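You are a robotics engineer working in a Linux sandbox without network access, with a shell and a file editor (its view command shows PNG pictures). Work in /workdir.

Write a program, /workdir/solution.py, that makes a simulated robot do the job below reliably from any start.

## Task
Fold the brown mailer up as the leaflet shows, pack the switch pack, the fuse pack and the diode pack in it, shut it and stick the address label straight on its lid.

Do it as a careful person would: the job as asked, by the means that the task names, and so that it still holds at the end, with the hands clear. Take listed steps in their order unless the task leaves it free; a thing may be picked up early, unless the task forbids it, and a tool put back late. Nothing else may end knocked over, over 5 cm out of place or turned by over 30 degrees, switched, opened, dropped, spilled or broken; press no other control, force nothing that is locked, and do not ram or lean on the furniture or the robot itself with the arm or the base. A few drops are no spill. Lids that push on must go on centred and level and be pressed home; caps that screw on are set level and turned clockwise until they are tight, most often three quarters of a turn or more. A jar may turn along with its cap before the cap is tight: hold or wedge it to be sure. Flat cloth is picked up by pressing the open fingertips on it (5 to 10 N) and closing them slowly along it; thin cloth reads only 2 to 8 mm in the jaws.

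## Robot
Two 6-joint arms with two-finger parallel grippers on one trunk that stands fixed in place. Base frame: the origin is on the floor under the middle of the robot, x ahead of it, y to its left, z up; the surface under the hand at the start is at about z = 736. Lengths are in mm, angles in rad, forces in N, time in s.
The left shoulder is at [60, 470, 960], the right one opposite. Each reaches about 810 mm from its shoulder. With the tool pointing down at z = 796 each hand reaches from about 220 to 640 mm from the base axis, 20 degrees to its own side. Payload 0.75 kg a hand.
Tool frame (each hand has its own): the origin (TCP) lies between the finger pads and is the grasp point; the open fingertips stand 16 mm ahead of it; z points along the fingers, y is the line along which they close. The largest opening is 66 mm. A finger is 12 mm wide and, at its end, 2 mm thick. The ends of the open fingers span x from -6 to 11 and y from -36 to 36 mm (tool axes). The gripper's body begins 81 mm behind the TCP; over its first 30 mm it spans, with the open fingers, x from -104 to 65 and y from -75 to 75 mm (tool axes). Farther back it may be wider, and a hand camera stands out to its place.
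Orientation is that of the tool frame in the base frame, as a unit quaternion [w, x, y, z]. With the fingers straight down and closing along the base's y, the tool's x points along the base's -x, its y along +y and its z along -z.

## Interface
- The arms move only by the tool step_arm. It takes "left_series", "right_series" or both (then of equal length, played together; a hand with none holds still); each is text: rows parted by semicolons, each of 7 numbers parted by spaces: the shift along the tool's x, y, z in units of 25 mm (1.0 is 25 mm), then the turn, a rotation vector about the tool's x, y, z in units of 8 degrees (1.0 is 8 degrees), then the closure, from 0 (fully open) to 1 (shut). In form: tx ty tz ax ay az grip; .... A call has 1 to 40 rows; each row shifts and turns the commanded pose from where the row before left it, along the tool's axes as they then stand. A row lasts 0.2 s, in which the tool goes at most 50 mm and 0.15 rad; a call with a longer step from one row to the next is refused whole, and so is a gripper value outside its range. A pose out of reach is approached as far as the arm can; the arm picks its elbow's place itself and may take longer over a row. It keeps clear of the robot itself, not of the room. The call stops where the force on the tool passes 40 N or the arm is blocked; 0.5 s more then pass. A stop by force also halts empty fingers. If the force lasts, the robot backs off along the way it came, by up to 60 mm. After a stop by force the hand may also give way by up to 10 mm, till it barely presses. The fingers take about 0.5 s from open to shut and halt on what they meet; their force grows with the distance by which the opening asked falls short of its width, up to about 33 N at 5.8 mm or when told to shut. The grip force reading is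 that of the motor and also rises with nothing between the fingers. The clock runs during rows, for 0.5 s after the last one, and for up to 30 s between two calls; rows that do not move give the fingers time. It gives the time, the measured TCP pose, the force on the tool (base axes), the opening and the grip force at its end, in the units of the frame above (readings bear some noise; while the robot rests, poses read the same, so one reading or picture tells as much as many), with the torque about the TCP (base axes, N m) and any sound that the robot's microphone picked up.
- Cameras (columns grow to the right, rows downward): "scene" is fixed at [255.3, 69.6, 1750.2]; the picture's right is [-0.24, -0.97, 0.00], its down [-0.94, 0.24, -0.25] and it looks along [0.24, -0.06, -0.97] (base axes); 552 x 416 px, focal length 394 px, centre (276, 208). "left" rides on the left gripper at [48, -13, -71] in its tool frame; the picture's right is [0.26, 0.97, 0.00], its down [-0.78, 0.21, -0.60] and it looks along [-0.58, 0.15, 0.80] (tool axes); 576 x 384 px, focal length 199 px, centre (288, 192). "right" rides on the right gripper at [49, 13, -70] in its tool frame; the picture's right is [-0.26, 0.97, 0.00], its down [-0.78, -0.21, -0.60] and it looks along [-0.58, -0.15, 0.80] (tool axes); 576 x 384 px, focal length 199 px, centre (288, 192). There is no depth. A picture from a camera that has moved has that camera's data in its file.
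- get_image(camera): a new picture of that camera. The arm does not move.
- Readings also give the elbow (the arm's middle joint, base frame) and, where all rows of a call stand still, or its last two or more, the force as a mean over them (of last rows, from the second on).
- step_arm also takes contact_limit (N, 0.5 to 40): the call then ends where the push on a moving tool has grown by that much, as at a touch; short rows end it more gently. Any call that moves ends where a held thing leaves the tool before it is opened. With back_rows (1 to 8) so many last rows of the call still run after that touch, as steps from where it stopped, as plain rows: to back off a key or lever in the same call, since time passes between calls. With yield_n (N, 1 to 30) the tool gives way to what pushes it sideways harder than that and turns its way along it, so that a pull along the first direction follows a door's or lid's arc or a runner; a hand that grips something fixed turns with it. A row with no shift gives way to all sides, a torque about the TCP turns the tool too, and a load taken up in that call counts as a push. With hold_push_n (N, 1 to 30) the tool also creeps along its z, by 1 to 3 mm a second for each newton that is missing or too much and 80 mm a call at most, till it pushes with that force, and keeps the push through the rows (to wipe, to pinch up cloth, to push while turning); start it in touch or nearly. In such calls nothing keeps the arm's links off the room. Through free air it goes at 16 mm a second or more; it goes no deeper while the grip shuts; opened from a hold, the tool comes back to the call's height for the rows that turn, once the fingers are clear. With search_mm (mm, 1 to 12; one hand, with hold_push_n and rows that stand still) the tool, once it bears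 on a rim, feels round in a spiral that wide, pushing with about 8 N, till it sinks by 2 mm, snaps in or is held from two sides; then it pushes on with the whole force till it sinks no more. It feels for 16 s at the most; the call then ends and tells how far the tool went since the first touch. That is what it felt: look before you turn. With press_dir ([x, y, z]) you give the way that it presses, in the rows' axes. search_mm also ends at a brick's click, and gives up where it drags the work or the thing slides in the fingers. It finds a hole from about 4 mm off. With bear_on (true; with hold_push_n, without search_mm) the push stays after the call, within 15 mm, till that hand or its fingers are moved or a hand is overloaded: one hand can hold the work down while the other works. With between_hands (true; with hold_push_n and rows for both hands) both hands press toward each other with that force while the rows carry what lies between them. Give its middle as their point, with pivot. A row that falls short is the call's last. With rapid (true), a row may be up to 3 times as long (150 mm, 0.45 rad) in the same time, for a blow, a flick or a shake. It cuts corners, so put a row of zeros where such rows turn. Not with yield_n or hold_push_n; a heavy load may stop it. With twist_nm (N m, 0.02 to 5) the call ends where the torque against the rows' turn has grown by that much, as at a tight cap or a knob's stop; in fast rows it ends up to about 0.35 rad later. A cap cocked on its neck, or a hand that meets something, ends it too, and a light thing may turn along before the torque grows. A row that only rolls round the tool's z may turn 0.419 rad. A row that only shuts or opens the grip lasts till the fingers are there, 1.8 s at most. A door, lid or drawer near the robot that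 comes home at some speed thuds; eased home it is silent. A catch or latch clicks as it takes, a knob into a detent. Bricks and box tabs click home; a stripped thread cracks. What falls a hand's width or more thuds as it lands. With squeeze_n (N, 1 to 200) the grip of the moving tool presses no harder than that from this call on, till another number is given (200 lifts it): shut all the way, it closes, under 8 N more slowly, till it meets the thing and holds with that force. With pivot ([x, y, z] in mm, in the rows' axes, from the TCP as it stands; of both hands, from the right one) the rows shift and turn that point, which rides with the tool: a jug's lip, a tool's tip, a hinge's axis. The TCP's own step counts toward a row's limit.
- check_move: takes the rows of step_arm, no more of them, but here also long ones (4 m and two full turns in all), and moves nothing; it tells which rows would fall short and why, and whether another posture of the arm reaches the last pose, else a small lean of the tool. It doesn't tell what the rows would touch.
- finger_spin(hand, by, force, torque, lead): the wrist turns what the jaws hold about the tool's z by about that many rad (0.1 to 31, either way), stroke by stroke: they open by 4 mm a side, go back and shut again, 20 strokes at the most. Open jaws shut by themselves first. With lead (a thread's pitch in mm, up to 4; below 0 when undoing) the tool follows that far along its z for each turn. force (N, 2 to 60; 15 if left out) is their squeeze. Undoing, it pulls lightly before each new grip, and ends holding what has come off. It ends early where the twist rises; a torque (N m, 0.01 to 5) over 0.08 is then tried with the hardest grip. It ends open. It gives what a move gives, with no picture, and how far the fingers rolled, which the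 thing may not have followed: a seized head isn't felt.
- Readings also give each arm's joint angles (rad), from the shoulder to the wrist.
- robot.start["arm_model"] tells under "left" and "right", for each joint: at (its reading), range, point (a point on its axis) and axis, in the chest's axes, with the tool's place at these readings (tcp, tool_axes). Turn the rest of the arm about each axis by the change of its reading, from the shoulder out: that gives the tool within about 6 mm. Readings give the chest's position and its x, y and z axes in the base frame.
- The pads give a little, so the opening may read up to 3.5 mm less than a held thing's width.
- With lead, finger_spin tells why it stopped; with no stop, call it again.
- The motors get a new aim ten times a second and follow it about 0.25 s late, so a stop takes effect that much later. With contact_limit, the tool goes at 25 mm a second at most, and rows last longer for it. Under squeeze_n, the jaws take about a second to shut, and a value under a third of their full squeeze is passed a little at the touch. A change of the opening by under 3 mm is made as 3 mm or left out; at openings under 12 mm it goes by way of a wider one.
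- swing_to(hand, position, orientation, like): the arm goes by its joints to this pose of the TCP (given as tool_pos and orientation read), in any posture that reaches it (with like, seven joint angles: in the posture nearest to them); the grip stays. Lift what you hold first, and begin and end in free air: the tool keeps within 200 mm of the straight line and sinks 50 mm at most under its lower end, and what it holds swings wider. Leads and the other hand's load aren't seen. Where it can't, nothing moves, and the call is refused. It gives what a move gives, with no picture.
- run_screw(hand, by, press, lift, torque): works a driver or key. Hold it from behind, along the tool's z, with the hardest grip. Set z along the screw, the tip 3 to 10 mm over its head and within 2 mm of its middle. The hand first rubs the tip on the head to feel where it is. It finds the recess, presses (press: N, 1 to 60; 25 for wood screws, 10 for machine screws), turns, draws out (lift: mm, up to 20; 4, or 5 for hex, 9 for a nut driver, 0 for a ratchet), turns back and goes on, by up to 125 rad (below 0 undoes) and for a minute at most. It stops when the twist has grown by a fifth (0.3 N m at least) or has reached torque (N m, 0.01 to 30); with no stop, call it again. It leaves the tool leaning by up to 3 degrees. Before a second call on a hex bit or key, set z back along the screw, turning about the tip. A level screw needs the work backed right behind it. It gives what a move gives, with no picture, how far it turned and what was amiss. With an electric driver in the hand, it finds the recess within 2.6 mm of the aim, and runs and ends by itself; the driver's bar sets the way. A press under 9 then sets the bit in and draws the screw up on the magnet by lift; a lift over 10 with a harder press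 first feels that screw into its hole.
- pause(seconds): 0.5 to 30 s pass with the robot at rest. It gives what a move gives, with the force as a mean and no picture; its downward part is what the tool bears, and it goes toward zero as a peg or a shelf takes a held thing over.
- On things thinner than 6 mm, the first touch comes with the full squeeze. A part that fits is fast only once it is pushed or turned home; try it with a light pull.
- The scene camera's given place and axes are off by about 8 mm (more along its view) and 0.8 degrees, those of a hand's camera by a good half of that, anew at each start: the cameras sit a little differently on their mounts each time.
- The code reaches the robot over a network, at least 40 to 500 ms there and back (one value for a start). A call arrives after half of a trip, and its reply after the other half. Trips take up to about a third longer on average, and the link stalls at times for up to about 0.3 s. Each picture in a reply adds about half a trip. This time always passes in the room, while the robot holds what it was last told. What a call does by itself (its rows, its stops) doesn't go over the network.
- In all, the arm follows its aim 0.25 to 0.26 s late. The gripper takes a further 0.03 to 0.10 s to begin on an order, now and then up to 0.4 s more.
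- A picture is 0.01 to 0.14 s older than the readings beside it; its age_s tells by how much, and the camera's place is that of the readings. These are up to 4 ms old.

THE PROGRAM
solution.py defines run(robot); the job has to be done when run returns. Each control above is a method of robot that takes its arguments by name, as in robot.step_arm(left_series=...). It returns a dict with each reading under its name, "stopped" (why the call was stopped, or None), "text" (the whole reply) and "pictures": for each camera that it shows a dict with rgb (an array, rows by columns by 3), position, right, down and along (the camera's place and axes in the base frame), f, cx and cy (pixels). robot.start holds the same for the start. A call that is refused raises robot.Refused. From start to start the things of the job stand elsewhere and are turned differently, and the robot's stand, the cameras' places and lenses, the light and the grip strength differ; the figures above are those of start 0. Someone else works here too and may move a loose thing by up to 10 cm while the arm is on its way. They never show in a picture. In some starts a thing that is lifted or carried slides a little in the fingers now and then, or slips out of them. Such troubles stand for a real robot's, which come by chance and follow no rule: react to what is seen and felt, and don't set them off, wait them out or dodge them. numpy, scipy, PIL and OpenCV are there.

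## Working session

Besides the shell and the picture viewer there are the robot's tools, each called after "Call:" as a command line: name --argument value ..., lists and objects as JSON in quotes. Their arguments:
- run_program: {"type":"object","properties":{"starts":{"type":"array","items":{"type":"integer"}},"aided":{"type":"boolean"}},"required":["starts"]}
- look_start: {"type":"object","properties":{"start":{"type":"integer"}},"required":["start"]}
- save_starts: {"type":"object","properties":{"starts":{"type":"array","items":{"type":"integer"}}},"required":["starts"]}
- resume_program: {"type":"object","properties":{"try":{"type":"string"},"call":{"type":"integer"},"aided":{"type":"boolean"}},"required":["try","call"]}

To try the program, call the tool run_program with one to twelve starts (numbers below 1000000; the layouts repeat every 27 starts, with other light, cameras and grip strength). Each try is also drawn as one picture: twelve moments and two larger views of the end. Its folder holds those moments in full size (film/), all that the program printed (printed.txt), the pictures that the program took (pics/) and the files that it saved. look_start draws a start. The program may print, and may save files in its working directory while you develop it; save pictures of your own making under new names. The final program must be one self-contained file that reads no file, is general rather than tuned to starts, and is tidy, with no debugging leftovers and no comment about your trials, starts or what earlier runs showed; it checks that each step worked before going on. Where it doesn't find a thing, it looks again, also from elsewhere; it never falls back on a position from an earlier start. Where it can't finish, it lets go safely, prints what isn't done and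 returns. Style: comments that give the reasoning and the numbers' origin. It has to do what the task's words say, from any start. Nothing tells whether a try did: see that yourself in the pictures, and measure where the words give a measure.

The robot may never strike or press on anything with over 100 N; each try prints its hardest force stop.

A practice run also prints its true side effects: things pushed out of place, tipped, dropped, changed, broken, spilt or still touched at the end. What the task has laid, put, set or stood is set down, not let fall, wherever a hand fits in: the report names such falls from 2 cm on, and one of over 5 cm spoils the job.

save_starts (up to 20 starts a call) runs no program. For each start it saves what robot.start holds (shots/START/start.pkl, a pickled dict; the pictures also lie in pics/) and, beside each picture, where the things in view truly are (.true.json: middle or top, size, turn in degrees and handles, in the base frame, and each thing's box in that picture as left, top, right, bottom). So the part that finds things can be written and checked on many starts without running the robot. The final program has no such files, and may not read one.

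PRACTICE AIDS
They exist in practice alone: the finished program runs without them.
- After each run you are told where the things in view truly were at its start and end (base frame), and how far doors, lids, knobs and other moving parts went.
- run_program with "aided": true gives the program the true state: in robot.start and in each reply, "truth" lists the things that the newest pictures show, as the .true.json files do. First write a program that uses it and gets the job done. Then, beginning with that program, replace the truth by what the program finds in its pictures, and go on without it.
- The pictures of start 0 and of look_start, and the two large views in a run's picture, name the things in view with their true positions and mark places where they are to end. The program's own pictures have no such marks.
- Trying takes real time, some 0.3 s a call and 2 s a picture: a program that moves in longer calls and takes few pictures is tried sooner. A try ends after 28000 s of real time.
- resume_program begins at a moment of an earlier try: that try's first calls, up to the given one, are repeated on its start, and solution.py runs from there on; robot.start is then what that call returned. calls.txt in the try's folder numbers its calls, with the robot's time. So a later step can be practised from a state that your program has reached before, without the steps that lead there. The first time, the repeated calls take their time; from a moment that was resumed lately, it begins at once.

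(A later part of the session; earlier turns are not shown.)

```bash
cd /workdir; sed -n '/^def raising/,/^def scooping/p' src/55_strokes.py | sed -n '23,45p'; cat > dev/t13.py <<'E'
exec(''.join(open('/workdir/dev/t_pick.py').read().split("if __name__")[0]))
b=bench('103_start19/state_51'); st=Stations(b.room,b.rig.arms,b.mailer); sh=b.shape; P=st.poses[st.crowding<1]; Y=np.round(yaw_of(P)%360/10).astype(int)%36//2; H=lambda m:' '.join(f'{v:3d}' for v in np.bincount(Y[m],minlength=18))
t=tip_up(sh); print('room',H(has_room(b.room,t,P)))
for k in t.strokes:
    print(len(k.ways.cost),sorted(Counter((round(heading(-a[:3,2])),round(float(np.degrees(np.arcsin(-a[2,2]))))) for a in k.ways.axes).items()))
    for a in b.rig.arms: print(a.name[:4],H(way_costs(b.room,a,k,P).min(1)<99))
E
python3 dev/t13.py
```

```text
        if then:
            keys += [key(shape, 12, 8, 48), *(key(shape, out, 2, 48, speed=25) for out in (12, -20))]
            keys += [key(bent, -6, 0, 48, 16, speed=100) for bent in on_the_way(shape, then, 36)[1:]]
            keys += [keys[-3], keys[-5]]
        return keys + [backed_off(keys[-1], 25, 10)]

    ways = astride(name, spots_on(name, flap_length(name), along, 0.6), (-24, -12, 0, 12, 24), (66, 74, 82))
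    return Stroke(shape, ways._replace(cost=6 * ways.cost + (ways.follow < 70)), keys_for)


def under_edge(shape, name, ways, axes, face, gap=OPEN):
    """The tool pose in which a finger bears on a flap's underside with its tip at the way's spot; or, while
    the finger's face (given as a direction toward the tip) leans over the flap, with that face on the flap's edge."""
    panel, frame = PANELS[name], shape.frame[name]
    overlap = flap_length(name) - (ways.spot - panel.hinge) @ panel.outward
    face = rotate(inverse(frame), face)
    lean = np.maximum(np.arctan2(-face[:, 2], -face @ panel.outward), 0)[:, None]
    point = ways.spot + overlap[:, None] * ((1 - np.cos(lean)) * panel.outward - np.sin(lean) * Z)
    return touching(axes, ways.finger, gap, apply(frame, point), frame[:3, 2])


def tipped(shape):
    """How the mailer hangs when its front wall is lifted by TIPPING."""
room   3  19  53  85 172 150  97  35  15   7  11  10  29  65  31  20   9   0
120 [((-114, 0), 24), ((-102, 0), 24), ((-90, 0), 24), ((-78, 0), 24), ((-66, 0), 24)]
left   0   0   0   0   0   0  20  33  18   0   0   0   0   0   0   0   0   0
righ 184 193 196 178 215 184 115 120 131 125  79  28   3   0   0   0  35 118
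174 [((60, 43), 42), ((60, 54), 6), ((90, 43), 54), ((90, 54), 24), ((120, 43), 42), ((120, 54), 6)]
left  78  80  18   1   0   0   0   0   0   0   0   0   0   0   0   9  27  52
righ 204 210 148  69  33  82 165 217 204 141 101  97 146 180 128  89 103 152
```

```bash
cd /workdir; cat > dev/feas.py <<'E'
"""feas.py [step indices]: number of stations (of a 1/2 subsample) where each step is feasible, by layout"""
import sys,gzip,pickle; sys.path[:0]=['/workdir']
from lib import *
def bench(k):
    st=pickle.load(gzip.open(f'/workdir/mock/{k}.gz')); r=Room.__new__(Room); r.__dict__.update(st['room']); R=st['rest']; r.put_packs(R.get('things') or R['packs']); A=[]
    for d in st['arms']: a=Arm.__new__(Arm); a.__dict__.update(d); A.append(a)
    return r,A
def tasks(want):
    sh=Mailer()
    for i,s in enumerate([*tray_steps(set()),*lid_steps()]):
        if i in want: yield s.name,sh,s.task(sh)
        sh=sh.bent(s.outcome)
def count(sh,t,B):
    o=[]
    for r,arms in B:
        P=lying(*np.meshgrid(*Stations.TICKS[:2],[r.table_z],Stations.TICKS[2],indexing='ij')).reshape(-1,4,4); P=P[np.random.default_rng(0).random(len(P))<.5]
        P=P[r.crowding(sh,P)<ROOMY]; P=P[has_room(r,t,P,ROOMY)]
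        if len(P):
            A=np.array([[way_costs(r,a,k.thinned(100),P).min(1,initial=np.inf) for k in t.strokes] for a in arms]); P=P[(A[:,0]+A[::-1,1:].sum(1)).min(0)<99]
        o.append(len(P))
    return ' '.join(f'{min(v,99):2d}' for v in o)
if __name__=='__main__':
    B=[bench(k) for k in range(27)]
    for n,sh,t in tasks(list(map(int,sys.argv[1:]))): print(f'{n[-20:]:20}',count(sh,t,B),[len(k.ways.cost) for k in t.strokes],flush=True)
E
python3 - <<'E'
exec(open('dev/ed.py').read())
sub('58','''def has_room(room, task, stations):''','''def has_room(room, task, stations, limit):''')
sub('58',"room.crowding(key.shape, stations) < 1 for","room.crowding(key.shape, stations) < limit for")
sub('58',"has_room(room, task, station[None]):","has_room(room, task, station[None], CRAMPED):")
sub('58',"self.poses[stations[keep]])][:400]","self.poses[stations[keep]], ROOMY)][:400]")
sub('58',"\n\ndef no_nearer_than","# The crowding up to which a station is aimed at, and up to which it will do once the mailer has got near it.\nROOMY, CRAMPED = 0.95, 1.16\n\n\ndef no_nearer_than")
sub('50',"np.minimum((20 - self.clearance(rim, ['all packs'])) / 20, 0.95 if self.nudging else 1)","np.minimum((35 - self.clearance(rim, ['all packs'])) / 27, 0.9 if self.nudging else 1.1)")
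sub('50',"(30 - self.clearance(raised, ('plate', 'label', 'leaflets'))) / 25","(35 - self.clearance(raised, ('plate', 'label', 'leaflets'))) / 30")
E
python3 build.py; export OMP_NUM_THREADS=1; (python3 dev/feas.py 4 5 6 7 8 10 11 12 13 > /tmp/f2.txt &) ; timeout 560 python3 dev/feas.py 0 1 3 9 14 15 16 17 18; sleep 20; cat /tmp/f2.txt
```

```text
tip the blank up     93 26 99 12 85 22  7 16 19 10 99 99 25 11 99  0 99 42  9  2  0  1 70  6 40  7 50 [120, 174]
fold the front wall  99 99 99  9 99 99 99 99 99 99 99 99 99 99 99 99 99 99 99 99 90 99 99 99 99 99 99 [50]
fold the back wall   99 99 99 41 99 99 99 99 99 99 99 99 99 99 99 52 99 99 99 99 18 75 99 99 99 90 99 [560, 264]
 the right side home 99 99 99 99 99 99 99 99 99 99 99 99 99 99 99 99 99 99 99 99 99 99 99 99 99 99 99 [78]
s the left side home 99 99 99 99 99 99 99 99 99 99 99 99 99 99 99 99 99 99 99 99 99 99 99 99 99 99 99 [78]
fold the right wing  99 99 99 99 99 99 99 99 99 99 99 99 99 99 99 71 99 99 99 99 36 83 99 90 99 99 99 [7, 38]
d the right back ear 71 34 99 68 81 14 14 45 28 13 99 99  6 25 91  0 99 14  7 23  0  0 99 12 84 39 32 [21, 34]
e the right wall top 99 92 99 76 68 50 34 99 83 70 99 99 24 66 99 14 99 99 85 99  0  2 99 11 99 96 99 [65, 44]
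 the right front ear 99 95 99 99 99 99 70 99 99 99 99 99 85 99 99 14 99 99 99 99  7 12 99 46 99 99 99 [157, 34]
et the right side up 99 65 99 56 57 32 28 99 48 41 99 99 14 47 99  2 99 65 51 99  0  4 99 12 99 56 69 [305, 41]
ll the right side in 28  3 68 21 72  9 13 14 31  0 99 37  7  8 43  3 35 18  6 40  0  5 42 10 34  2  7 [56, 21]
```

```bash
cd /workdir; cat > dev/rooms.py <<'E'
from feas import *; from PIL import Image
T=[]
for k in sys.argv[1:]:
    r,_=bench(k); im=np.full(r.places.shape,90,np.uint8); im[r.off_table==0]=200
    for l,c in(('things',(200,150,0)),('large things',(200,0,0)),('leaflets',(255,255,255)),('feeder',(0,0,0)),('label',(255,0,255)),('plate',(50,50,90)),('packs',(0,130,0))): im[r.layers[l][0]==0]=c
    im=np.ascontiguousarray(im[75:260,125:375][::-1,::-1]); cv2.putText(im,k,(5,20),0,.7,(0,0,255),2); T.append(im)
Image.fromarray(np.vstack([np.hstack(T[i:i+4]) for i in range(0,len(T),4)])).save('/workdir/v/s.png')
E
python3 dev/rooms.py 20 21 15 9 19 12 23 25; tail -4 /tmp/f2.txt
```

```text
e the right wall top 99 92 99 76 68 50 34 99 83 70 99 99 24 66 99 14 99 99 85 99  0  2 99 11 99 96 99 [65, 44]
 the right front ear 99 95 99 99 99 99 70 99 99 99 99 99 85 99 99 14 99 99 99 99  7 12 99 46 99 99 99 [157, 34]
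et the right side up 99 65 99 56 57 32 28 99 48 41 99 99 14 47 99  2 99 65 51 99  0  4 99 12 99 56 69 [305, 41]
ll the right side in 28  3 68 21 72  9 13 14 31  0 99 37  7  8 43  3 35 18  6 40  0  5 42 10 34  2  7 [56, 21]
```

View /workdir/v/s.png

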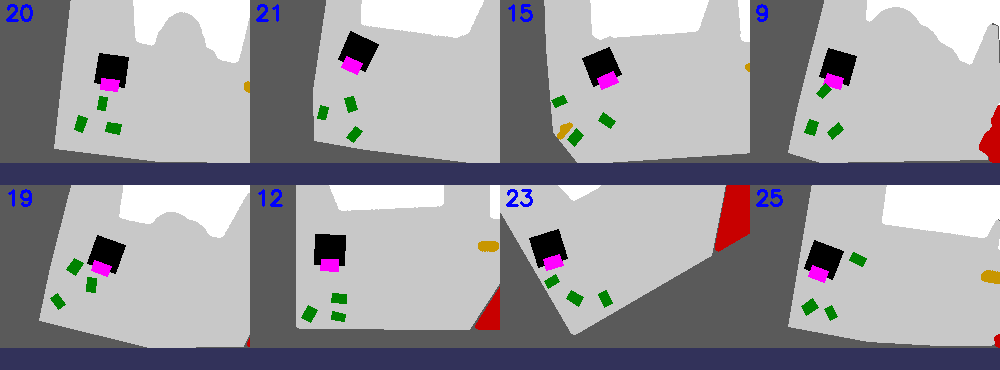

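```bash
cd /workdir; python3 - <<'E'
import json,glob,numpy as np
from PIL import Image
T=[]
for s in (9,19,20):
    f=glob.glob(f'shots/{s}/**/*scene*.true.json',recursive=True)[0]; J=json.load(open(f)); J=J if isinstance(J,list) else J['things']
    print(s,[{k:v for k,v in t.items() if k!='box'} for t in J if t['name'].endswith('leaflet')][:1],[t['centre'] for t in J if t['name']=='brown mailer'])
    b=[t for t in J if t['name']=='brown mailer'][0]['box']; c=np.array([b[0]+b[2],b[1]+b[3]-60])//2; h=130; T.append(np.array(Image.open(f.replace('.true.json','.png')).convert('RGB').crop((c[0]-h,c[1]-h,c[0]+h,c[1]+h)).resize((330,330),3)))
Image.fromarray(np.hstack(T)).save('v/s.png')
E
tail -4 /tmp/f2.txt; cat > dev/t14.py <<'E'
from feas import *
L=[1,3,6,9,12,13,15,18,19,20,21,23,25]; B=[bench(k) for k in L]; print(' '*8,*[f'{k:2d}' for k in L])
for r,_ in B: r.put_packs({})
for n,sh,t in tasks([0,4,8]): print(n[-8:],count(sh,t,B))
E
OMP_NUM_THREADS=1 python3 dev/t14.py
```

```text
9 [] [[306.0, -177.0, 746.0]]
19 [] [[368.0, -236.0, 746.0]]
20 [] [[334.0, -262.0, 738.0]]
 the right front ear 99 95 99 99 99 99 70 99 99 99 99 99 85 99 99 14 99 99 99 99  7 12 99 46 99 99 99 [157, 34]
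et the right side up 99 65 99 56 57 32 28 99 48 41 99 99 14 47 99  2 99 65 51 99  0  4 99 12 99 56 69 [305, 41]
ll the right side in 28  3 68 21 72  9 13 14 31  0 99 37  7  8 43  3 35 18  6 40  0  5 42 10 34  2  7 [56, 21]
ld the left back ear 99 99 99 99 99 99 96 99 99 99 99 99 99 99 99 39 99 99 99 99 23 54 99 20 99 99 99 [13, 28]
          1  3  6  9 12 13 15 18 19 20 21 23 25
blank up 99 16 23 19 69 99  1 99  3  2 77 99 40
back ear 99 99 99 99 99 99 91 99 99 99 99 99 99
 side in 99 99 99 99 99 99 28 99 99 99 99 99 99
```

View /workdir/v/s.png

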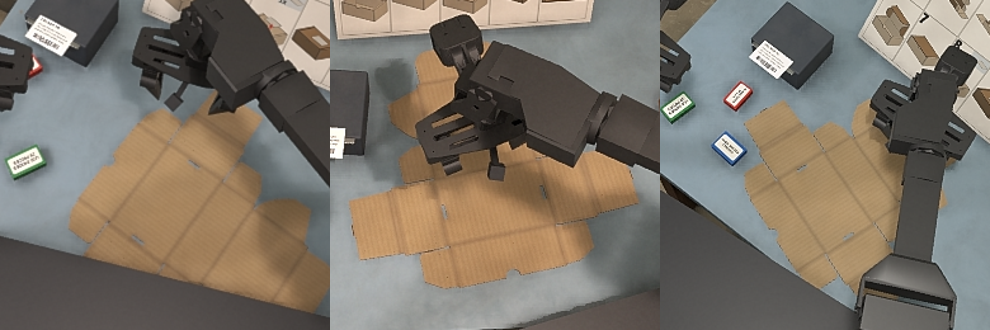

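```bash
cd /workdir; pkill -f feas.py; cat > dev/t14.py <<'E'
from feas import *; import lib
L=[1,3,6,9,12,13,15,18,19,20,21,23,25]; B=[bench(k) for k in L]; print(' '*8,*[f'{k:2d}' for k in L])
if sys.argv[1]=='a':
    S=dict(lib.SIDES); lib.SIDES.clear(); lib.SIDES.update(list(S.items())[::-1])
    sh=Mailer().bent({'front wall':80,'back wall':80}); print('back ear',count(sh,fold_back_ear(sh,'left'),B),flush=True)
    sh=sh.bent({'left back ear':85,'left front ear':88,'left wall top':51}); print('set side',count(sh,roll_side(sh,'left'),B),flush=True)
    sh=sh.bent(side_angles('left',45,75,0)); print('roll  in',count(sh,roll_side(sh,'left'),B))
else:
    sh=Mailer(); t=tip_up(sh); last={'bottom':92,'back wall':92,'front wall':8}
    for ys,els in(((70,78),(30,36,43,54)),((78,90),(24,30,36,43,54))):
        h=Stroke(sh,all_ways(on_card((35,60),ys),ALL_ROUND,els,UPPER_ROLLS),t.strokes[1].keys_for,[last])
        print(sorted(Counter(round(heading(-a[:3,2])) for a in h.ways.axes).items())); print('tip   up',count(sh,Task([t.strokes[0],h]),B),flush=True)
E
export OMP_NUM_THREADS=1; python3 dev/t14.py a > /tmp/a.txt & python3 dev/t14.py b; wait; cat /tmp/a.txt; tail -3 /tmp/f2.txt
```

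```text
          1  3  6  9 12 13 15 18 19 20 21 23 25
[(45, 26), (60, 45), (75, 64), (90, 68), (105, 64), (120, 45), (135, 26)]
tip   up 32 14 13 13 26 23  0 11  2  0  1  9  8
[(30, 8), (45, 43), (60, 68), (75, 80), (90, 88), (105, 80), (120, 68), (135, 43), (150, 8)]
tip   up 36 16 19 24 42 28  0 15  4  0  5 12 16
          1  3  6  9 12 13 15 18 19 20 21 23 25
back ear  7 50 11 36 29  7 12 66 99  0  4  0 52
set side 48 41 27 42 23 48  4 52 99  1 12 11 46
roll  in 99 32 95 19 39 83 35 39 59 17 50 34 59
ll the right side in 28  3 68 21 72  9 13 14 31  0 99 37  7  8 43  3 35 18  6 40  0  5 42 10 34  2  7 [56, 21]
ld the left back ear 99 99 99 99 99 99 96 99 99 99 99 99 99 99 99 39 99 99 99 99 23 54 99 20 99 99 99 [13, 28]
se the left wall top 99 99 99 99 99 99 99 99 99 99 99 99 99 99 99 58 99 99 99 99 16 70 99 45 99 99 99 [65, 45]
```

```bash
cd /workdir && wc -l src/*.py && cat src/58_planning.py
```

```text
    24 src/00_head.py
    99 src/10_geometry.py
   177 src/20_mailer.py
    92 src/30_kinematics.py
   236 src/35_arms.py
   180 src/40_vision.py
   113 src/45_shape.py
   169 src/50_room.py
   350 src/55_strokes.py
   203 src/58_planning.py
   220 src/60_bench.py
   189 src/65_handling.py
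   137 src/70_folding.py
   128 src/75_packing.py
   162 src/80_fetching.py
   142 src/90_job.py
  2621 total
# ---------------------------------------------------------------------------
# Planning: which arm, which way, and where the mailer has to lie for it
# ---------------------------------------------------------------------------
# A task is one stroke, or two for the two hands (the second mostly holds the
# mailer down).  A station is a pose of the mailer on the table.

# mismatch tells from the two hands' spots what it costs to use them together.
# lift is how far the holding hand raises its part of the mailer while the other gets underneath.
Task = namedtuple('Task', 'strokes mismatch lift', defaults=(lambda a, b: 0, 0))
# anchor is the frame in which the stroke is told, if that is not the mailer's.
Part = namedtuple('Part', 'arm stroke way anchor', defaults=[None])
# The crowding up to which a station is aimed at, and up to which it will do once the mailer has got near it.
ROOMY, CRAMPED = 0.95, 1.16


def no_nearer_than(distance):
    return lambda a, b: np.where(norm(a - b) > distance, 0, np.inf)


def way_costs(room, arm, stroke, stations):
    """How awkward each way of the stroke is for the arm, by station and way; inf if it cannot be done."""
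    wrists = np.array([apply(key.tool, -HAND * Z) for key in stroke.keys], np.float32)
    shoulders = apply(inverse(stations), arm.shoulder).astype(np.float32)
    station, way = np.nonzero(np.all([norm(w - shoulders[:, None]) < 598 for w in wrists], 0))
    strain, before = np.zeros(len(way)), None
    balls = SPARSE[4 * stroke.picking:]  # to pick a thing up, the fingers have to come near it
    for key in stroke.keys:
        tool = stations[station] @ key.tool[way]
        q = arm.solve(tool)
        tip = apply(tool, fingertip(stroke.ways.finger[way], key.gap))
        # Each of these is 1 at its limit and 0 where there is room to spare.
        tight = [1 - joint_margin(q) / 0.12,
                 (35 - room.clearance(moved_balls(tool, hand_balls(key.gap)[balls]))) / 25,
                 (25 - trunk_gap(arm.shoulder, tool)) / 15,
                 (abs(q - (q if before is None else before)).max(-1) - 0.5) / 0.4,
                 (40 - room.from_edge[room.cells(tip)]) / 25 * (tip[:, 2] < room.table_z + 8) * (not stroke.picking)]
        strain = np.max([strain, *tight], 0)
        station, way, strain, before = (values[strain < 1] for values in (station, way, strain, q))
    costs = np.full((len(stations), len(stroke.ways.cost)), np.inf)
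    # The arms were calibrated with the forearm rolled by up to 1.6 rad, and an arm that is
    # nearly straight has little say in how hard it pushes.
    costs[station, way] = (stroke.ways.cost[way] + 4 * strain ** 2 + 0.3 * before[:, 3] ** 2
                           + 5 * np.maximum(0.9 - before[:, 2], 0) ** 2)
    if stroke.toll and len(way):
        station, way = np.unique(station), np.unique(way)
        costs[np.ix_(station, way)] += stroke.toll(arm, some(stroke.ways, way), stations[station])
    return costs


def holding_costs(room, arm, stroke, track):
    """The same for keeping hold from the start of a track up to each of its poses.  No joint may flip on the way."""
    costs = way_costs(room, arm, stroke, track)
    costs[1:][abs(np.diff(arm.solve(track[:, None] @ stroke.keys[2].tool), axis=0)).max(-1) > 0.6] = np.inf
    return np.maximum.accumulate(costs)


def swept_balls(arm, stroke, ways, station):
    """The room that the arm takes in the course of each of these ways."""
    keys = stroke.keys[::-1][::1 + len(stroke.keys) // 8]
    return np.concatenate([arm.balls(arm.solve(station @ key.tool[ways]), key.gap, SPARSE) for key in keys], -2)


def cheapest(costs, count):
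    order = np.argsort(costs)[:count]
    return order[np.isfinite(costs[order])]


def pair_up(arms, task, costs, stations):
    """The cheapest ways that keep the arms clear of each other at all these stations.  Gives the cost and the parts."""
    strokes = task.strokes
    # A little chance in the short list keeps it from being all of one kind.
    ways = [cheapest(c + np.random.default_rng(0).uniform(0, 3, len(c)), 100) for c in costs]
    if not all(map(len, ways)):
        return np.inf, None
    if len(strokes) == 1:
        return costs[0].min(), [Part(arms[0], strokes[0], costs[0].argmin())]
    total = (costs[0][ways[0], None] + costs[1][ways[1]]
             + task.mismatch(strokes[0].ways.spot[ways[0], None], strokes[1].ways.spot[ways[1]]))
    first, second = ([swept_balls(*part, station).astype(np.float32) for station in stations]
                     for part in zip(arms, strokes, ways))
    best = (np.inf, None)
    for k, row in enumerate(total):
        worth = np.flatnonzero(row < best[0])
        if len(worth):
            apart = np.min([balls_apart(a[k], b[worth]) for a, b in zip(first, second)], 0)
            row = row[worth] + np.where(apart > 10, 4 * np.maximum((35 - apart) / 25, 0) ** 2, np.inf)
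            if row.min() < best[0]:
                best = (row.min(), list(map(Part, arms, strokes, (ways[0][k], ways[1][worth[row.argmin()]]))))
    return best


def has_room(room, task, stations, limit):
    """Whether the mailer can go through the task's shapes at these stations."""
    return np.all([room.crowding(key.shape, stations) < limit for key in task.strokes[0].keys[2::3]], 0)


def cast_task(room, arms, task, station):
    """Share a task out among the arms.  Gives the cost and the parts."""
    if not has_room(room, task, station[None], CRAMPED):
        return np.inf, None
    return min((pair_up(order, task, [way_costs(room, *part, station[None])[0] for part in zip(order, task.strokes)],
                        [station]) for order in (arms, arms[::-1])), key=lambda option: option[0])


def drag_spots(shape):
    """Where fingertips can press the mailer to drag it: on small panels that lie flat on the table, or on the
    shut box.  Also gives how far apart two of them have to be to turn it, and a spot near its centre of mass."""
    if shape.shut:
        return rectangle_corners((130, 72), BOX_HEIGHT), 140.0, BOX_HEIGHT * Z
    spots = [shape.corners(name).mean(0) * LEVEL + CARD * Z for name in NAMES
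             if shape.corners(name)[:, 2].max() < 6 and name.endswith(('ear', 'wing', 'er wall'))]
    return np.reshape(spots, (-1, 3)), 240.0, np.array([0, 80 if shape.angles['bottom'] > 5 else 25, CARD])


def hold_strain(room, arms, shape, stations):
    """Roughly how hard it is to shift and to turn the mailer at these stations: from 0 (easy) to 1 (impossible)."""
    towing = np.full(len(stations), np.inf)
    for count, stroke, arm in itertools.product((4, 24), handles(shape), arms[::-1]):
        dear = towing > 3
        towing[dear] = np.minimum(towing[dear], way_costs(room, arm, stroke.thinned(count), stations[dear]).min(1, initial=np.inf))
    spots, spread, _ = drag_spots(shape)
    there = apply(stations[:, None], spots)
    left, right = np.maximum([(norm((there - shoulder) * LEVEL) - 600) / 60 for shoulder in SHOULDER.values()],
                             np.maximum((45 - room.from_edge[room.cells(there)]) / 25, 0.25))
    a, b = np.nonzero(norm(spots - spots[:, None]) > spread)
    turning = np.minimum(np.clip(towing / 6 - 0.5, 0, 1), np.maximum(left[:, a], right[:, b]).min(1, initial=1))
    return np.minimum(turning, np.minimum(left, right).min(1, initial=1)), turning


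class Stations:
    """A grid of stations, and the shortest way to slide the mailer to each of them."""

    TICKS = np.arange(200, 621, 20.0), np.arange(-420, 161, 20.0), np.arange(0, 360, 10.0)
    LEVER = 2.5  # mm of sliding that a degree of turning counts as

    def __init__(self, room, arms, mailer, shunned=()):
        self.room, self.arms, self.start = room, arms, mailer.pose
        x, y, yaw = np.meshgrid(*self.TICKS, indexing='ij')
        self.poses = lying(x, y, room.table_z, yaw).reshape(-1, 4, 4)
        self.crowding = np.concatenate([room.crowding(mailer, part) for part in np.array_split(self.poses, 30)])
        free, strains = self.crowding < 1, np.ones((2, x.size))
        strains[:, free] = np.maximum(self.crowding[free], hold_strain(room, arms, mailer.at(np.eye(4)), self.poses[free]))
        for pose in shunned:
            strains[1, self.apart(self.poses, pose) < 36] = 1
        toll, turning_toll = np.where(strains < 1, 1 + 30 * strains ** 2, np.inf)
        self.crowding = strains[0]
        index = np.arange(x.size).reshape(x.shape)
        links = []
        for step in itertools.product((-1, 0, 1), repeat=3):
            a, b = index.ravel(), np.roll(index, step, (0, 1, 2)).ravel()
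            length = self.apart(self.poses[a], self.poses[b])
            tolls = np.maximum(turning_toll[a], turning_toll[b]) if step[2] else toll[b]
            links.append(np.c_[a, b, length * np.where(length > 0, tolls, 0)][length < 40])
        near = np.flatnonzero(self.apart(self.poses, self.start) < 36)
        links.append(np.c_[np.full(len(near), x.size), near, (self.apart(self.poses[near], self.start) + 1) * toll[near]])
        a, b, length = np.concatenate(links).T
        use = np.isfinite(length) & (length > 0)
        graph = sparse.csr_matrix((length[use], (a[use].astype(int), b[use].astype(int))), (x.size + 1,) * 2)
        effort, self.previous = dijkstra(graph, indices=x.size, return_predecessors=True)
        self.effort = effort[:-1]

    @classmethod
    def apart(cls, a, b):
        return np.hypot(norm(a[..., :2, 3] - b[..., :2, 3]), cls.LEVER * wrap(yaw_of(a) - yaw_of(b)))

    @classmethod
    def in_steps(cls, track, step):
        return np.concatenate([track[:1]] + [between(a, b, np.linspace(0, 1, int(cls.apart(a, b) / step) + 2)[1:])
                                             for a, b in zip(track, track[1:])])

    def track(self, goal):
        """The poses on the way from the start to a station."""
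        if goal == len(self.poses):
            return self.start[None]
        return np.concatenate([self.track(self.previous[goal]), self.poses[[goal]]])

    def best_for(self, tasks, random):
        """A station that serves the first of the tasks and as many as possible of those after it, or None."""
        open_to = np.flatnonzero(np.isfinite(self.effort))
        stations = random.permutation(open_to)[:1500]
        costs = self.effort[stations] / 200 + 6 * self.crowding[stations] ** 2
        rounds = []
        for task in tasks:
            alone = np.array([[way_costs(self.room, arm, stroke.thinned(60), self.poses[stations]).min(1, initial=np.inf)
                               for stroke in task.strokes] for arm in self.arms])
            costs = costs + (alone[:, 0] + alone[::-1, 1:].sum(1)).min(0)
            keep = cheapest(costs, 600)
            keep = keep[has_room(self.room, task, self.poses[stations[keep]], ROOMY)][:400] if len(keep) else keep
            if not len(keep):
                break
            stations, costs = stations[keep], costs[keep]
            rounds.append((task, stations, costs))
        # So far each arm was taken by itself; the best few stations now have to pass the full test.
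        served = {}
        for _, stations, _ in rounds:
            for station in stations[[k * k for k in range(8) if k * k < len(stations)]]:
                if station not in served:
                    costs = (cast_task(self.room, self.arms, task, self.poses[station])[0] for task, _, _ in rounds)
                    gains = np.cumsum([9 - cost for cost in itertools.takewhile(np.isfinite, costs)])
                    served[station] = max(gains, default=-np.inf) - self.effort[station] / 200 - 6 * self.crowding[station] ** 2
        if max(served.values(), default=-np.inf) == -np.inf:
            return None
        return max(served, key=served.get)
```

```bash
cd /workdir && cat src/65_handling.py
```

```text
# ---------------------------------------------------------------------------
# Handling the mailer
# ---------------------------------------------------------------------------

# Card grips the table about as hard as it is pressed on it, and a fingertip grips card a little better.
DRAGGING_FORCE = 13.0


class Handler(Bench):
    def keys(self, part):
        """A part's keys in the room, for the mailer as it is known now."""
        pose = self.mailer.pose if part.anchor is None else part.anchor
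        return [key._replace(tool=pose @ key.tool, push=rotate(pose, key.push))
                for key in part.stroke.single(part.way, self.shape)]

    def path(self, part, keys):
        path = Path(part.arm)
        for key in keys:
            path.line(key.tool, key.speed, fingertip(part.stroke.ways.finger[part.way], key.gap), key.gap, key.push)
            path.wait(key.wait)
        return path

    def approach(self, parts):
        """Bring the hands to their first keys.  Tells whether the mailer is still where it was."""
        firsts = {part.arm: self.keys(part)[0] for part in parts}
        self.travel({**{arm: (PARKED, OPEN) for arm in self.rig.arms},
                     **{arm: (arm.solve(key.tool), key.gap) for arm, key in firsts.items()}})
        before = self.mailer.pose
        self.look(*firsts)
        return Stations.apart(before, self.mailer.pose) < 12

    def engage(self, task, later=(), together=0):
        """Make ready for a task.  Gives the arms' parts."""
        for later in itertools.tee(later):
            parts = self.arrange(task, later, together)
            if self.approach(parts):
                return parts
        raise Setback('the mailer keeps moving')

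    def arrange(self, task, later=(), together=0):
        """Slide the mailer, if need be, to where the task and later ones can be done."""
        goal, shunned, self.room.nudging = None, [], False
        for _ in range(14):
            cost, parts = cast_task(self.room, self.rig.arms, task, self.mailer.pose)
            later, tasks = itertools.tee(later)
            if cost > 7 or goal is not None or any(cast_task(self.room, self.rig.arms, other, self.mailer.pose)[0] > 7
                                                   for other in itertools.islice(tasks, together)):
                stations = Stations(self.room, self.rig.arms, self.mailer, shunned)
                arrived = goal is not None and Stations.apart(stations.start, stations.poses[goal]) < 14
                if goal is None or stations.effort[goal] == np.inf or (arrived and not parts):
                    later, tasks = itertools.tee(later)
                    goal = stations.best_for(itertools.chain([task], tasks), self.random)
                if goal is None:
                    if parts:
                        return parts
                    if self.room.nudging:
                        raise Setback('there is no place on the table where the arms can do this')
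                    self.room.nudging = True
                    continue
                if not parts or Stations.apart(stations.start, stations.poses[goal]) > 14:
                    track = stations.track(goal)
                    if not self.slide(track):
                        goal, shunned = None, shunned + [track[:3][-1]]
                    continue
            return parts
        raise Setback('the mailer does not get to where it can be worked on')

    def reach_in(self, *parts):
        """The first two keys of a stroke are free of the card, so the aim can be corrected there."""
        for k, within in enumerate((4.0, 2.0)):
            self.rig.move(*[self.path(part, [self.keys(part)[k]]).wait() for part in parts])
            self.rig.settle(*[part.arm for part in parts], within=within)

    def take_hold(self, *parts):
        """Go as far as the third key.  The arms are stiff: if a push is to have the force meant,
        it has to be reckoned from the height at which the tip truly came to rest."""
        self.reach_in(*parts)
        self.rig.move(*[self.path(part, [self.keys(part)[2]]) for part in parts])
        pushing = [part.arm for part in parts if part.arm.push.any()]
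        for arm in pushing:
            arm.trim[:3] = 0
        self.rig.move(*[Path(arm).by(Z * (apply(arm.tool(), TIP) - apply(arm.tool(arm.q), TIP))) for arm in pushing])

    def lift_off(self, *arms, gap=None):
        """Take the load off where the hands are, open them if a gap is given, and draw them back."""
        self.rig.move(*[Path(arm).through([arm.joints()], push=NO_PUSH).wait(gap=gap).wait(0.6 if gap else 0).by(8 * Z, 40)
                        .line(shift(25 * Z) @ arm.tool() @ shift(-20 * Z)) for arm in arms])

    def let_go(self, arm):
        """Note that a hand has opened from its load."""
        arm.load, self.rig.squeeze = None, FULL_SQUEEZE

    def slide(self, track):
        """Slide the mailer along the track as far as one hold allows.  Tells whether there was a hold."""
        carry, parts, track = self.hold_for(track)
        if parts and self.approach(parts):
            carry(parts, np.concatenate([[self.mailer.pose], track[1:]]))
            self.look(*[part.arm for part in parts])
        return bool(parts)

    def hold_for(self, track):
        """The hold with which the mailer gets farthest: how it is used, its parts and its stretch of the track."""
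        arms, shape = self.rig.arms, self.shape
        holds = [(self.tow, Task([stroke]), [arm], track) for stroke in handles(shape) for arm in arms[::-1]]
        spots, spread, middle = drag_spots(shape)
        if len(spots):
            both = Task([pressing(shape, spots, push=-DRAGGING_FORCE * Z)] * 2, no_nearer_than(spread))
            # One fingertip can shift the mailer but not turn it.
            one = Task([pressing(shape, [middle], push=-DRAGGING_FORCE * Z)])
            straight = np.r_[True, np.cumprod(abs(wrap(yaw_of(track[1:]) - yaw_of(track[1]))) < 5) > 0]
            holds += [(self.drag, both, arms, track)]
            holds += [(self.drag, one, [arm], pose_of(track[0, :3, :3], track[straight, :3, 3])) for arm in arms]
        holds = [hold for hold in holds if not any(arm.load for arm in hold[2])]
        costs = [[holding_costs(self.room, *part, poses) for part in zip(users, task.strokes)] for _, task, users, poses in holds]
        for limit, least in ((5, min(len(track), 4)), (20, 2)):
            for count, ((carry, task, users, poses), cost) in itertools.product(range(len(track), least - 1, -1), zip(holds, costs)):
                if count <= len(poses) and Stations.apart(poses[0], poses[count - 1]) > 12:
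                    cost, parts = pair_up(users, task, [c[count - 1] for c in cost], poses[:count][::-3])
                    if cost < limit:
                        return carry, parts, poses[:count]
        return None, None, track

    def drag(self, parts, track):
        """Drag the blank by the friction of fingertips, looking after every few steps whether it still follows."""
        self.take_hold(*parts)
        holds = {arm: inverse(track[0]) @ arm.tool(arm.q) for arm, *_ in parts}
        poses = Stations.in_steps(track, 10)
        for first in range(0, len(poses) - 1, 6):
            leg, paths = poses[first:first + 7], [Path(arm) for arm in holds]
            for path, hold in zip(paths, holds.values()):
                for q, ahead in zip(path.arm.solve(leg[1:] @ hold), unit(np.diff(apply(leg @ hold, TIP), axis=0))):
                    path.through([q], push=DRAGGING_FORCE * (0.5 * ahead - Z))
            self.rig.move(*paths)
            self.mailer = self.mailer.at(leg[-1])
            self.look(*holds)
            if max(norm(apply(self.mailer.pose @ hold, TIP) - apply(arm.tool(), TIP)) for arm, hold in holds.items()) > 14:
                break
        self.lift_off(*holds)

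    def tow(self, parts, track):
        """Take the mailer along by a flap.  That is lifted a little, so that the arm's sag does not press it on the table."""
        (part,), rig = parts, self.rig
        arm, keys = part.arm, self.keys(part)
        self.reach_in(part)
        tools = Stations.in_steps(track, 14) @ inverse(track[0]) @ keys[2].tool
        rig.move(self.path(part, keys[2:3]).by(4 * Z, 20).through(arm.solve(shift(4 * Z) @ tools)).by(-4 * Z, 20))
        self.mailer = self.mailer.at(track[-1])
        rig.move(self.path(part, self.keys(part)[3:]))

    def get_clear(self):
        """From wherever a setback has left the hands: let go of the card and park."""
        for attempt in range(4):
            try:
                for arm in self.rig.arms:
                    tip = apply(arm.tool(), TIP)
                    if attempt or self.mailer.distance(tip) < arm.gap / 2 + 25 or tip[2] < self.rig.table_z + 40:
                        # Fingers that lie on the table have no room to open.
                        self.lift_off(arm, gap=None if arm.load or tip[2] < self.rig.table_z + 20 else max(arm.gap, 20))
                return self.park()
            except Setback as trouble:
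                print(f'While getting clear: {trouble}.')
        raise GiveUp('the hands cannot get clear')

    def recover(self, outcome):
        """Get clear and look afresh, first from above and then from close by."""
        self.get_clear()
        if self.look() < 0:
            found = search(self.rig.view(), self.mailer, 250, range(0, 360, 4))[1]
            self.look(guesses=[self.mailer, found])
        self.inspect(outcome, thorough=True)

    def perform(self, parts, lift=0):
        """Make the first part's stroke while the other hand, if it has a part, holds the mailer."""
        worker, *holders = parts
        self.take_hold(*holders)
        holds = [self.keys(holder)[2] for holder in holders]
        for hold in holds:
            self.mailer = self.mailer.bent(hold.shape.angles)
            self.look(worker.arm)
        if lift:
            self.rig.move(*[Path(holder.arm).wait(push=NO_PUSH).by(lift * Z, 40) for holder in holders])
        self.take_hold(worker)
        if lift:
            self.rig.move(*[Path(holder.arm).by(-lift * Z, 30).wait(0.4, push=hold.push) for holder, hold in zip(holders, holds)])
        keys = self.keys(worker)
        found = worker.arm.tool(worker.arm.q) @ inverse(keys[2].tool)
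        self.rig.move(self.path(worker, [key._replace(tool=found @ key.tool) for key in keys[3:]]))
        for holder in holders:
            self.lift_off(holder.arm, gap=holder.stroke.keys[0].gap)
```

```bash
cd /workdir && cat src/90_job.py && cat build.py go.sh all.sh j.sh
```

```text
# ---------------------------------------------------------------------------
# The job
# ---------------------------------------------------------------------------

# task(shape) is what the hands do, outcome the angles at which the hinges usually come to rest after it,
# done(shape) the test of success, and action how the step is carried out, unless it is a plain stroke.
Step = namedtuple('Step', 'name task outcome done action', defaults=[None])
TRIES = 6


def past(limits):
    """The test whether any of these hinges is bent by more than its limit."""
    return lambda shape: any(shape.angles[name] > limit for name, limit in limits.items())


def tray_steps(latched):
    ears = {name: 30 for name in NAMES if name.endswith('ear')}
    yield Step('tip the blank up', tip_up, {'bottom': 38, 'back wall': 38, 'front wall': 8}, lambda shape: shape.slope('front wall') > 22)
    yield Step('fold the front wall', fold_front_wall, {'bottom': 0, 'front wall': 80}, past({'front wall': 65, **ears}))
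    yield Step('lay the blank down', lay_down, {'bottom': 0}, lambda shape: shape.angles['bottom'] < 10)
    yield Step('fold the back wall', fold_back_wall, {'back wall': 80, 'lid': 0}, past({'back wall': 68, **ears}))
    for side in SIDES:
        outer, top, inner = side_panels(side)
        back, front = (f'{side} {end} ear' for end in ENDS)
        yield Step(f'fold the {back}', partial(fold_back_ear, side=side), {back: 85}, past({back: 68, outer: 22}))
        yield Step(f'crease the {top}', partial(crease_top, side=side), {outer: 0, top: 51}, lambda shape, name=inner: shape.slope(name) > 35)
        yield Step(f'fold the {front}', partial(fold_front_ear, side=side), {front: 88}, past({front: 68, outer: 22}))
        if side == 'right':
            yield Step(f'set the {side} side up', partial(roll_side, side=side), side_angles(side, 45, 75, 0), past({outer: 22}))
        rolled = dict.fromkeys(held_by(side), 90)
        yield Step(f'roll the {side} side in', partial(roll_side, side=side), rolled, partial(Mailer.locked, side=side))
        yield Step(f'press the {side} side home', partial(press_side, side=side), rolled, lambda shape, side=side: side in latched)


def lid_steps():
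    for side in SIDES:
        wing = f'{side} wing'
        yield Step(f'fold the {wing}', partial(fold_wing, side=side), {wing: 93}, past({wing: 85, 'lid': 60}))
    yield Step('crease the tuck flap', crease_tuck, {'tuck': 45}, past({'tuck': 30}))
    yield Step('shut the lid', shut_lid, {'lid': 90, 'tuck': 90}, past({'lid': 68}))
    yield Step('press the lid home', press_lid, {'lid': 90, 'tuck': 90}, lambda shape: shape.shut)


class Job(Packer):
    def __init__(self, robot):
        super().__init__(robot)
        self.tries = Counter()
        self.attempted = {}  # the outcome of a stroke that was begun and has not been seen to work

    def steps_left(self):
        steps = [*tray_steps(self.latched), *(self.carrying(f'pack the {name}', name) for name in PACK_PLACES),
                 *lid_steps(), self.carrying('stick the label on', 'label')]
        laden = any(arm.load for arm in self.rig.arms)
        return [step for step in steps if not step.done(self.mailer or Mailer()) and (step.action or not laden)]

    def carrying(self, title, name):
        return Step(title, partial(self.errand, name=name), {}, lambda shape: name in self.delivered, partial(self.deliver, name))

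    def fold(self, step, following):
        def later(shape):
            for other in following:
                yield other.task(shape)
                shape = shape.bent(other.outcome)

        task = step.task(self.shape)
        # Neither the tipped blank nor the shut box is easy to move, so the step after these is provided for at once.
        parts = self.engage(task, later(self.shape.bent(step.outcome)), together=step.task in (tip_up, shut_lid))
        clicks, angles, self.attempted = self.rig.clicks, self.mailer.angles, step.outcome
        self.perform(parts, task.lift)
        self.mailer = self.mailer.bent(angles)  # a wall that was held upright sinks back
        if self.inspect(step.outcome) < 0:
            raise Setback('the mailer does not look as expected')
        for side in SIDES:
            # A tab that is home already makes no click, however often it is pressed.
            home = self.rig.clicks > clicks or self.tries[f'press the {side} side home'] > 1
            if home and f'{side} inner wall' in step.outcome and self.mailer.slope(f'{side} inner wall') > 235:
                self.latched.add(side)
                self.mailer = self.mailer.bent(step.outcome)
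        if not step.done(self.mailer):
            raise Setback('it has not worked')
        self.attempted = {}

    def work(self):
        upset = False
        while steps := self.steps_left():
            step = steps[0]
            try:
                if upset:
                    self.recover(self.attempted)
                    self.attempted, upset = {}, False
                    continue
                self.count(step.name)
                if step.action:
                    step.action()
                else:
                    self.fold(step, steps[1:])
            except Setback as trouble:
                print(f'While trying to {step.name}: {trouble}.')
                if upset:
                    self.count('recover')
                upset = True

    def count(self, name):
        self.tries[name] += 1
        if self.tries[name] > TRIES:
            raise GiveUp(f'{TRIES} tries to {name} have failed')

    def set_up(self):
        """At the start the hands hang high above the table, so they can go straight to their parking places."""
        self.rig.move(*[Path(arm).through(joint_line(arm.q, PARKED)) for arm in self.rig.arms])
        while True:
            self.count('calibrate')
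            try:
                return self.calibrate()
            except Setback as trouble:
                print(f'While calibrating: {trouble}.')
                if self.room:
                    self.get_clear()

    def finish(self):
        """Put back what is still in a hand, get clear and tell what is left undone."""
        try:
            for arm in self.rig.arms:
                if arm.load:
                    self.set_down(Part(arm, taking(arm.load.name, arm.load.grip), 0, arm.load.origin))
            if self.room:
                self.get_clear()
        except (Setback, GiveUp) as trouble:
            print(f'While finishing: {trouble}.')
        left = [step.name for step in self.steps_left()]
        print('Not done: ' + ', '.join(left) + '.' if left else 'The mailer is packed, shut and labelled.')


def run(robot):
    job = Job(robot)
    try:
        job.set_up()
        job.work()
    except (Setback, GiveUp, robot.Refused) as trouble:
        print(f'Giving up: {trouble}.')
    finally:
        job.finish()
"""python3 build.py [devtail.py]: concatenates src/*.py into lib.py and, with a tail or 'final', solution.py"""
import glob,sys
text='\n\n'.join(open(f).read() for f in sorted(glob.glob('/workdir/src/*.py')))
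open('/workdir/lib.py','w').write(text)
if len(sys.argv)>1:
    tail='' if sys.argv[1]=='final' else '\n\n'+open('/workdir/dev/hooks.py').read()+'\n\n'+''.join(open(f).read() for f in sys.argv[1:])
    compile(text+tail,'solution.py','exec'); open('/workdir/solution.py','w').write(text+tail)
#!/bin/bash
# go.sh tail state : build and dry-run
cd /workdir; [ -n "$2" ] && echo "${@:2}" > dev/resume.txt; python3 build.py dev/aid.py dev/$1.py && python3 dev/mock.py | tail -${N:-14} | cut -c1-200
#!/bin/bash
# all.sh tail [layouts]: mock over layouts
cd /workdir; python3 build.py dev/aid.py dev/$1.py || exit; L=${@:2}; [ -z "$L" ] && L=$(seq 0 26)
mkdir -p /tmp/allsol; cp solution.py /tmp/allsol/; export SOLDIR=/tmp/allsol OMP_NUM_THREADS=1 OPENBLAS_NUM_THREADS=1
echo $L | tr ' ' '\n' | xargs -P${P:-2} -I{} sh -c 'timeout 500 python3 dev/mock.py {} >/dev/null 2>&1'
for s in $L; do f=/tmp/mock/$s/log.txt; if grep -q DONE $f; then echo -n "$s:d$(grep -c drag $f)t$(grep -c tow $f)s$(grep -c SETB $f) "; else echo -n "$s:FAIL[$(tail -1 $f | cut -d" " -f3- | sed "s/SETBACK //;s/there is no place.*/place/;s/the arms find no hold.*/hold/" | cut -c1-150)] "; fi; done
#!/bin/bash
# j.sh [run prefix]: terse job logs
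cd /workdir/runs; p=${1:-$(ls | tail -1 | cut -c1-3)}; for d in $p*; do echo "== $d"; grep -v -e SAVED -e ' look ' -e ' engage ' -e ' drag ' -e ' tow ' -e fit_arms.22 $d/log.txt | sed 's/^[0-9]* [0-9]*s \(FOLD\|DELIVER\) //' | tail -${N:-60} | cut -c1-${W:-130}; done
```

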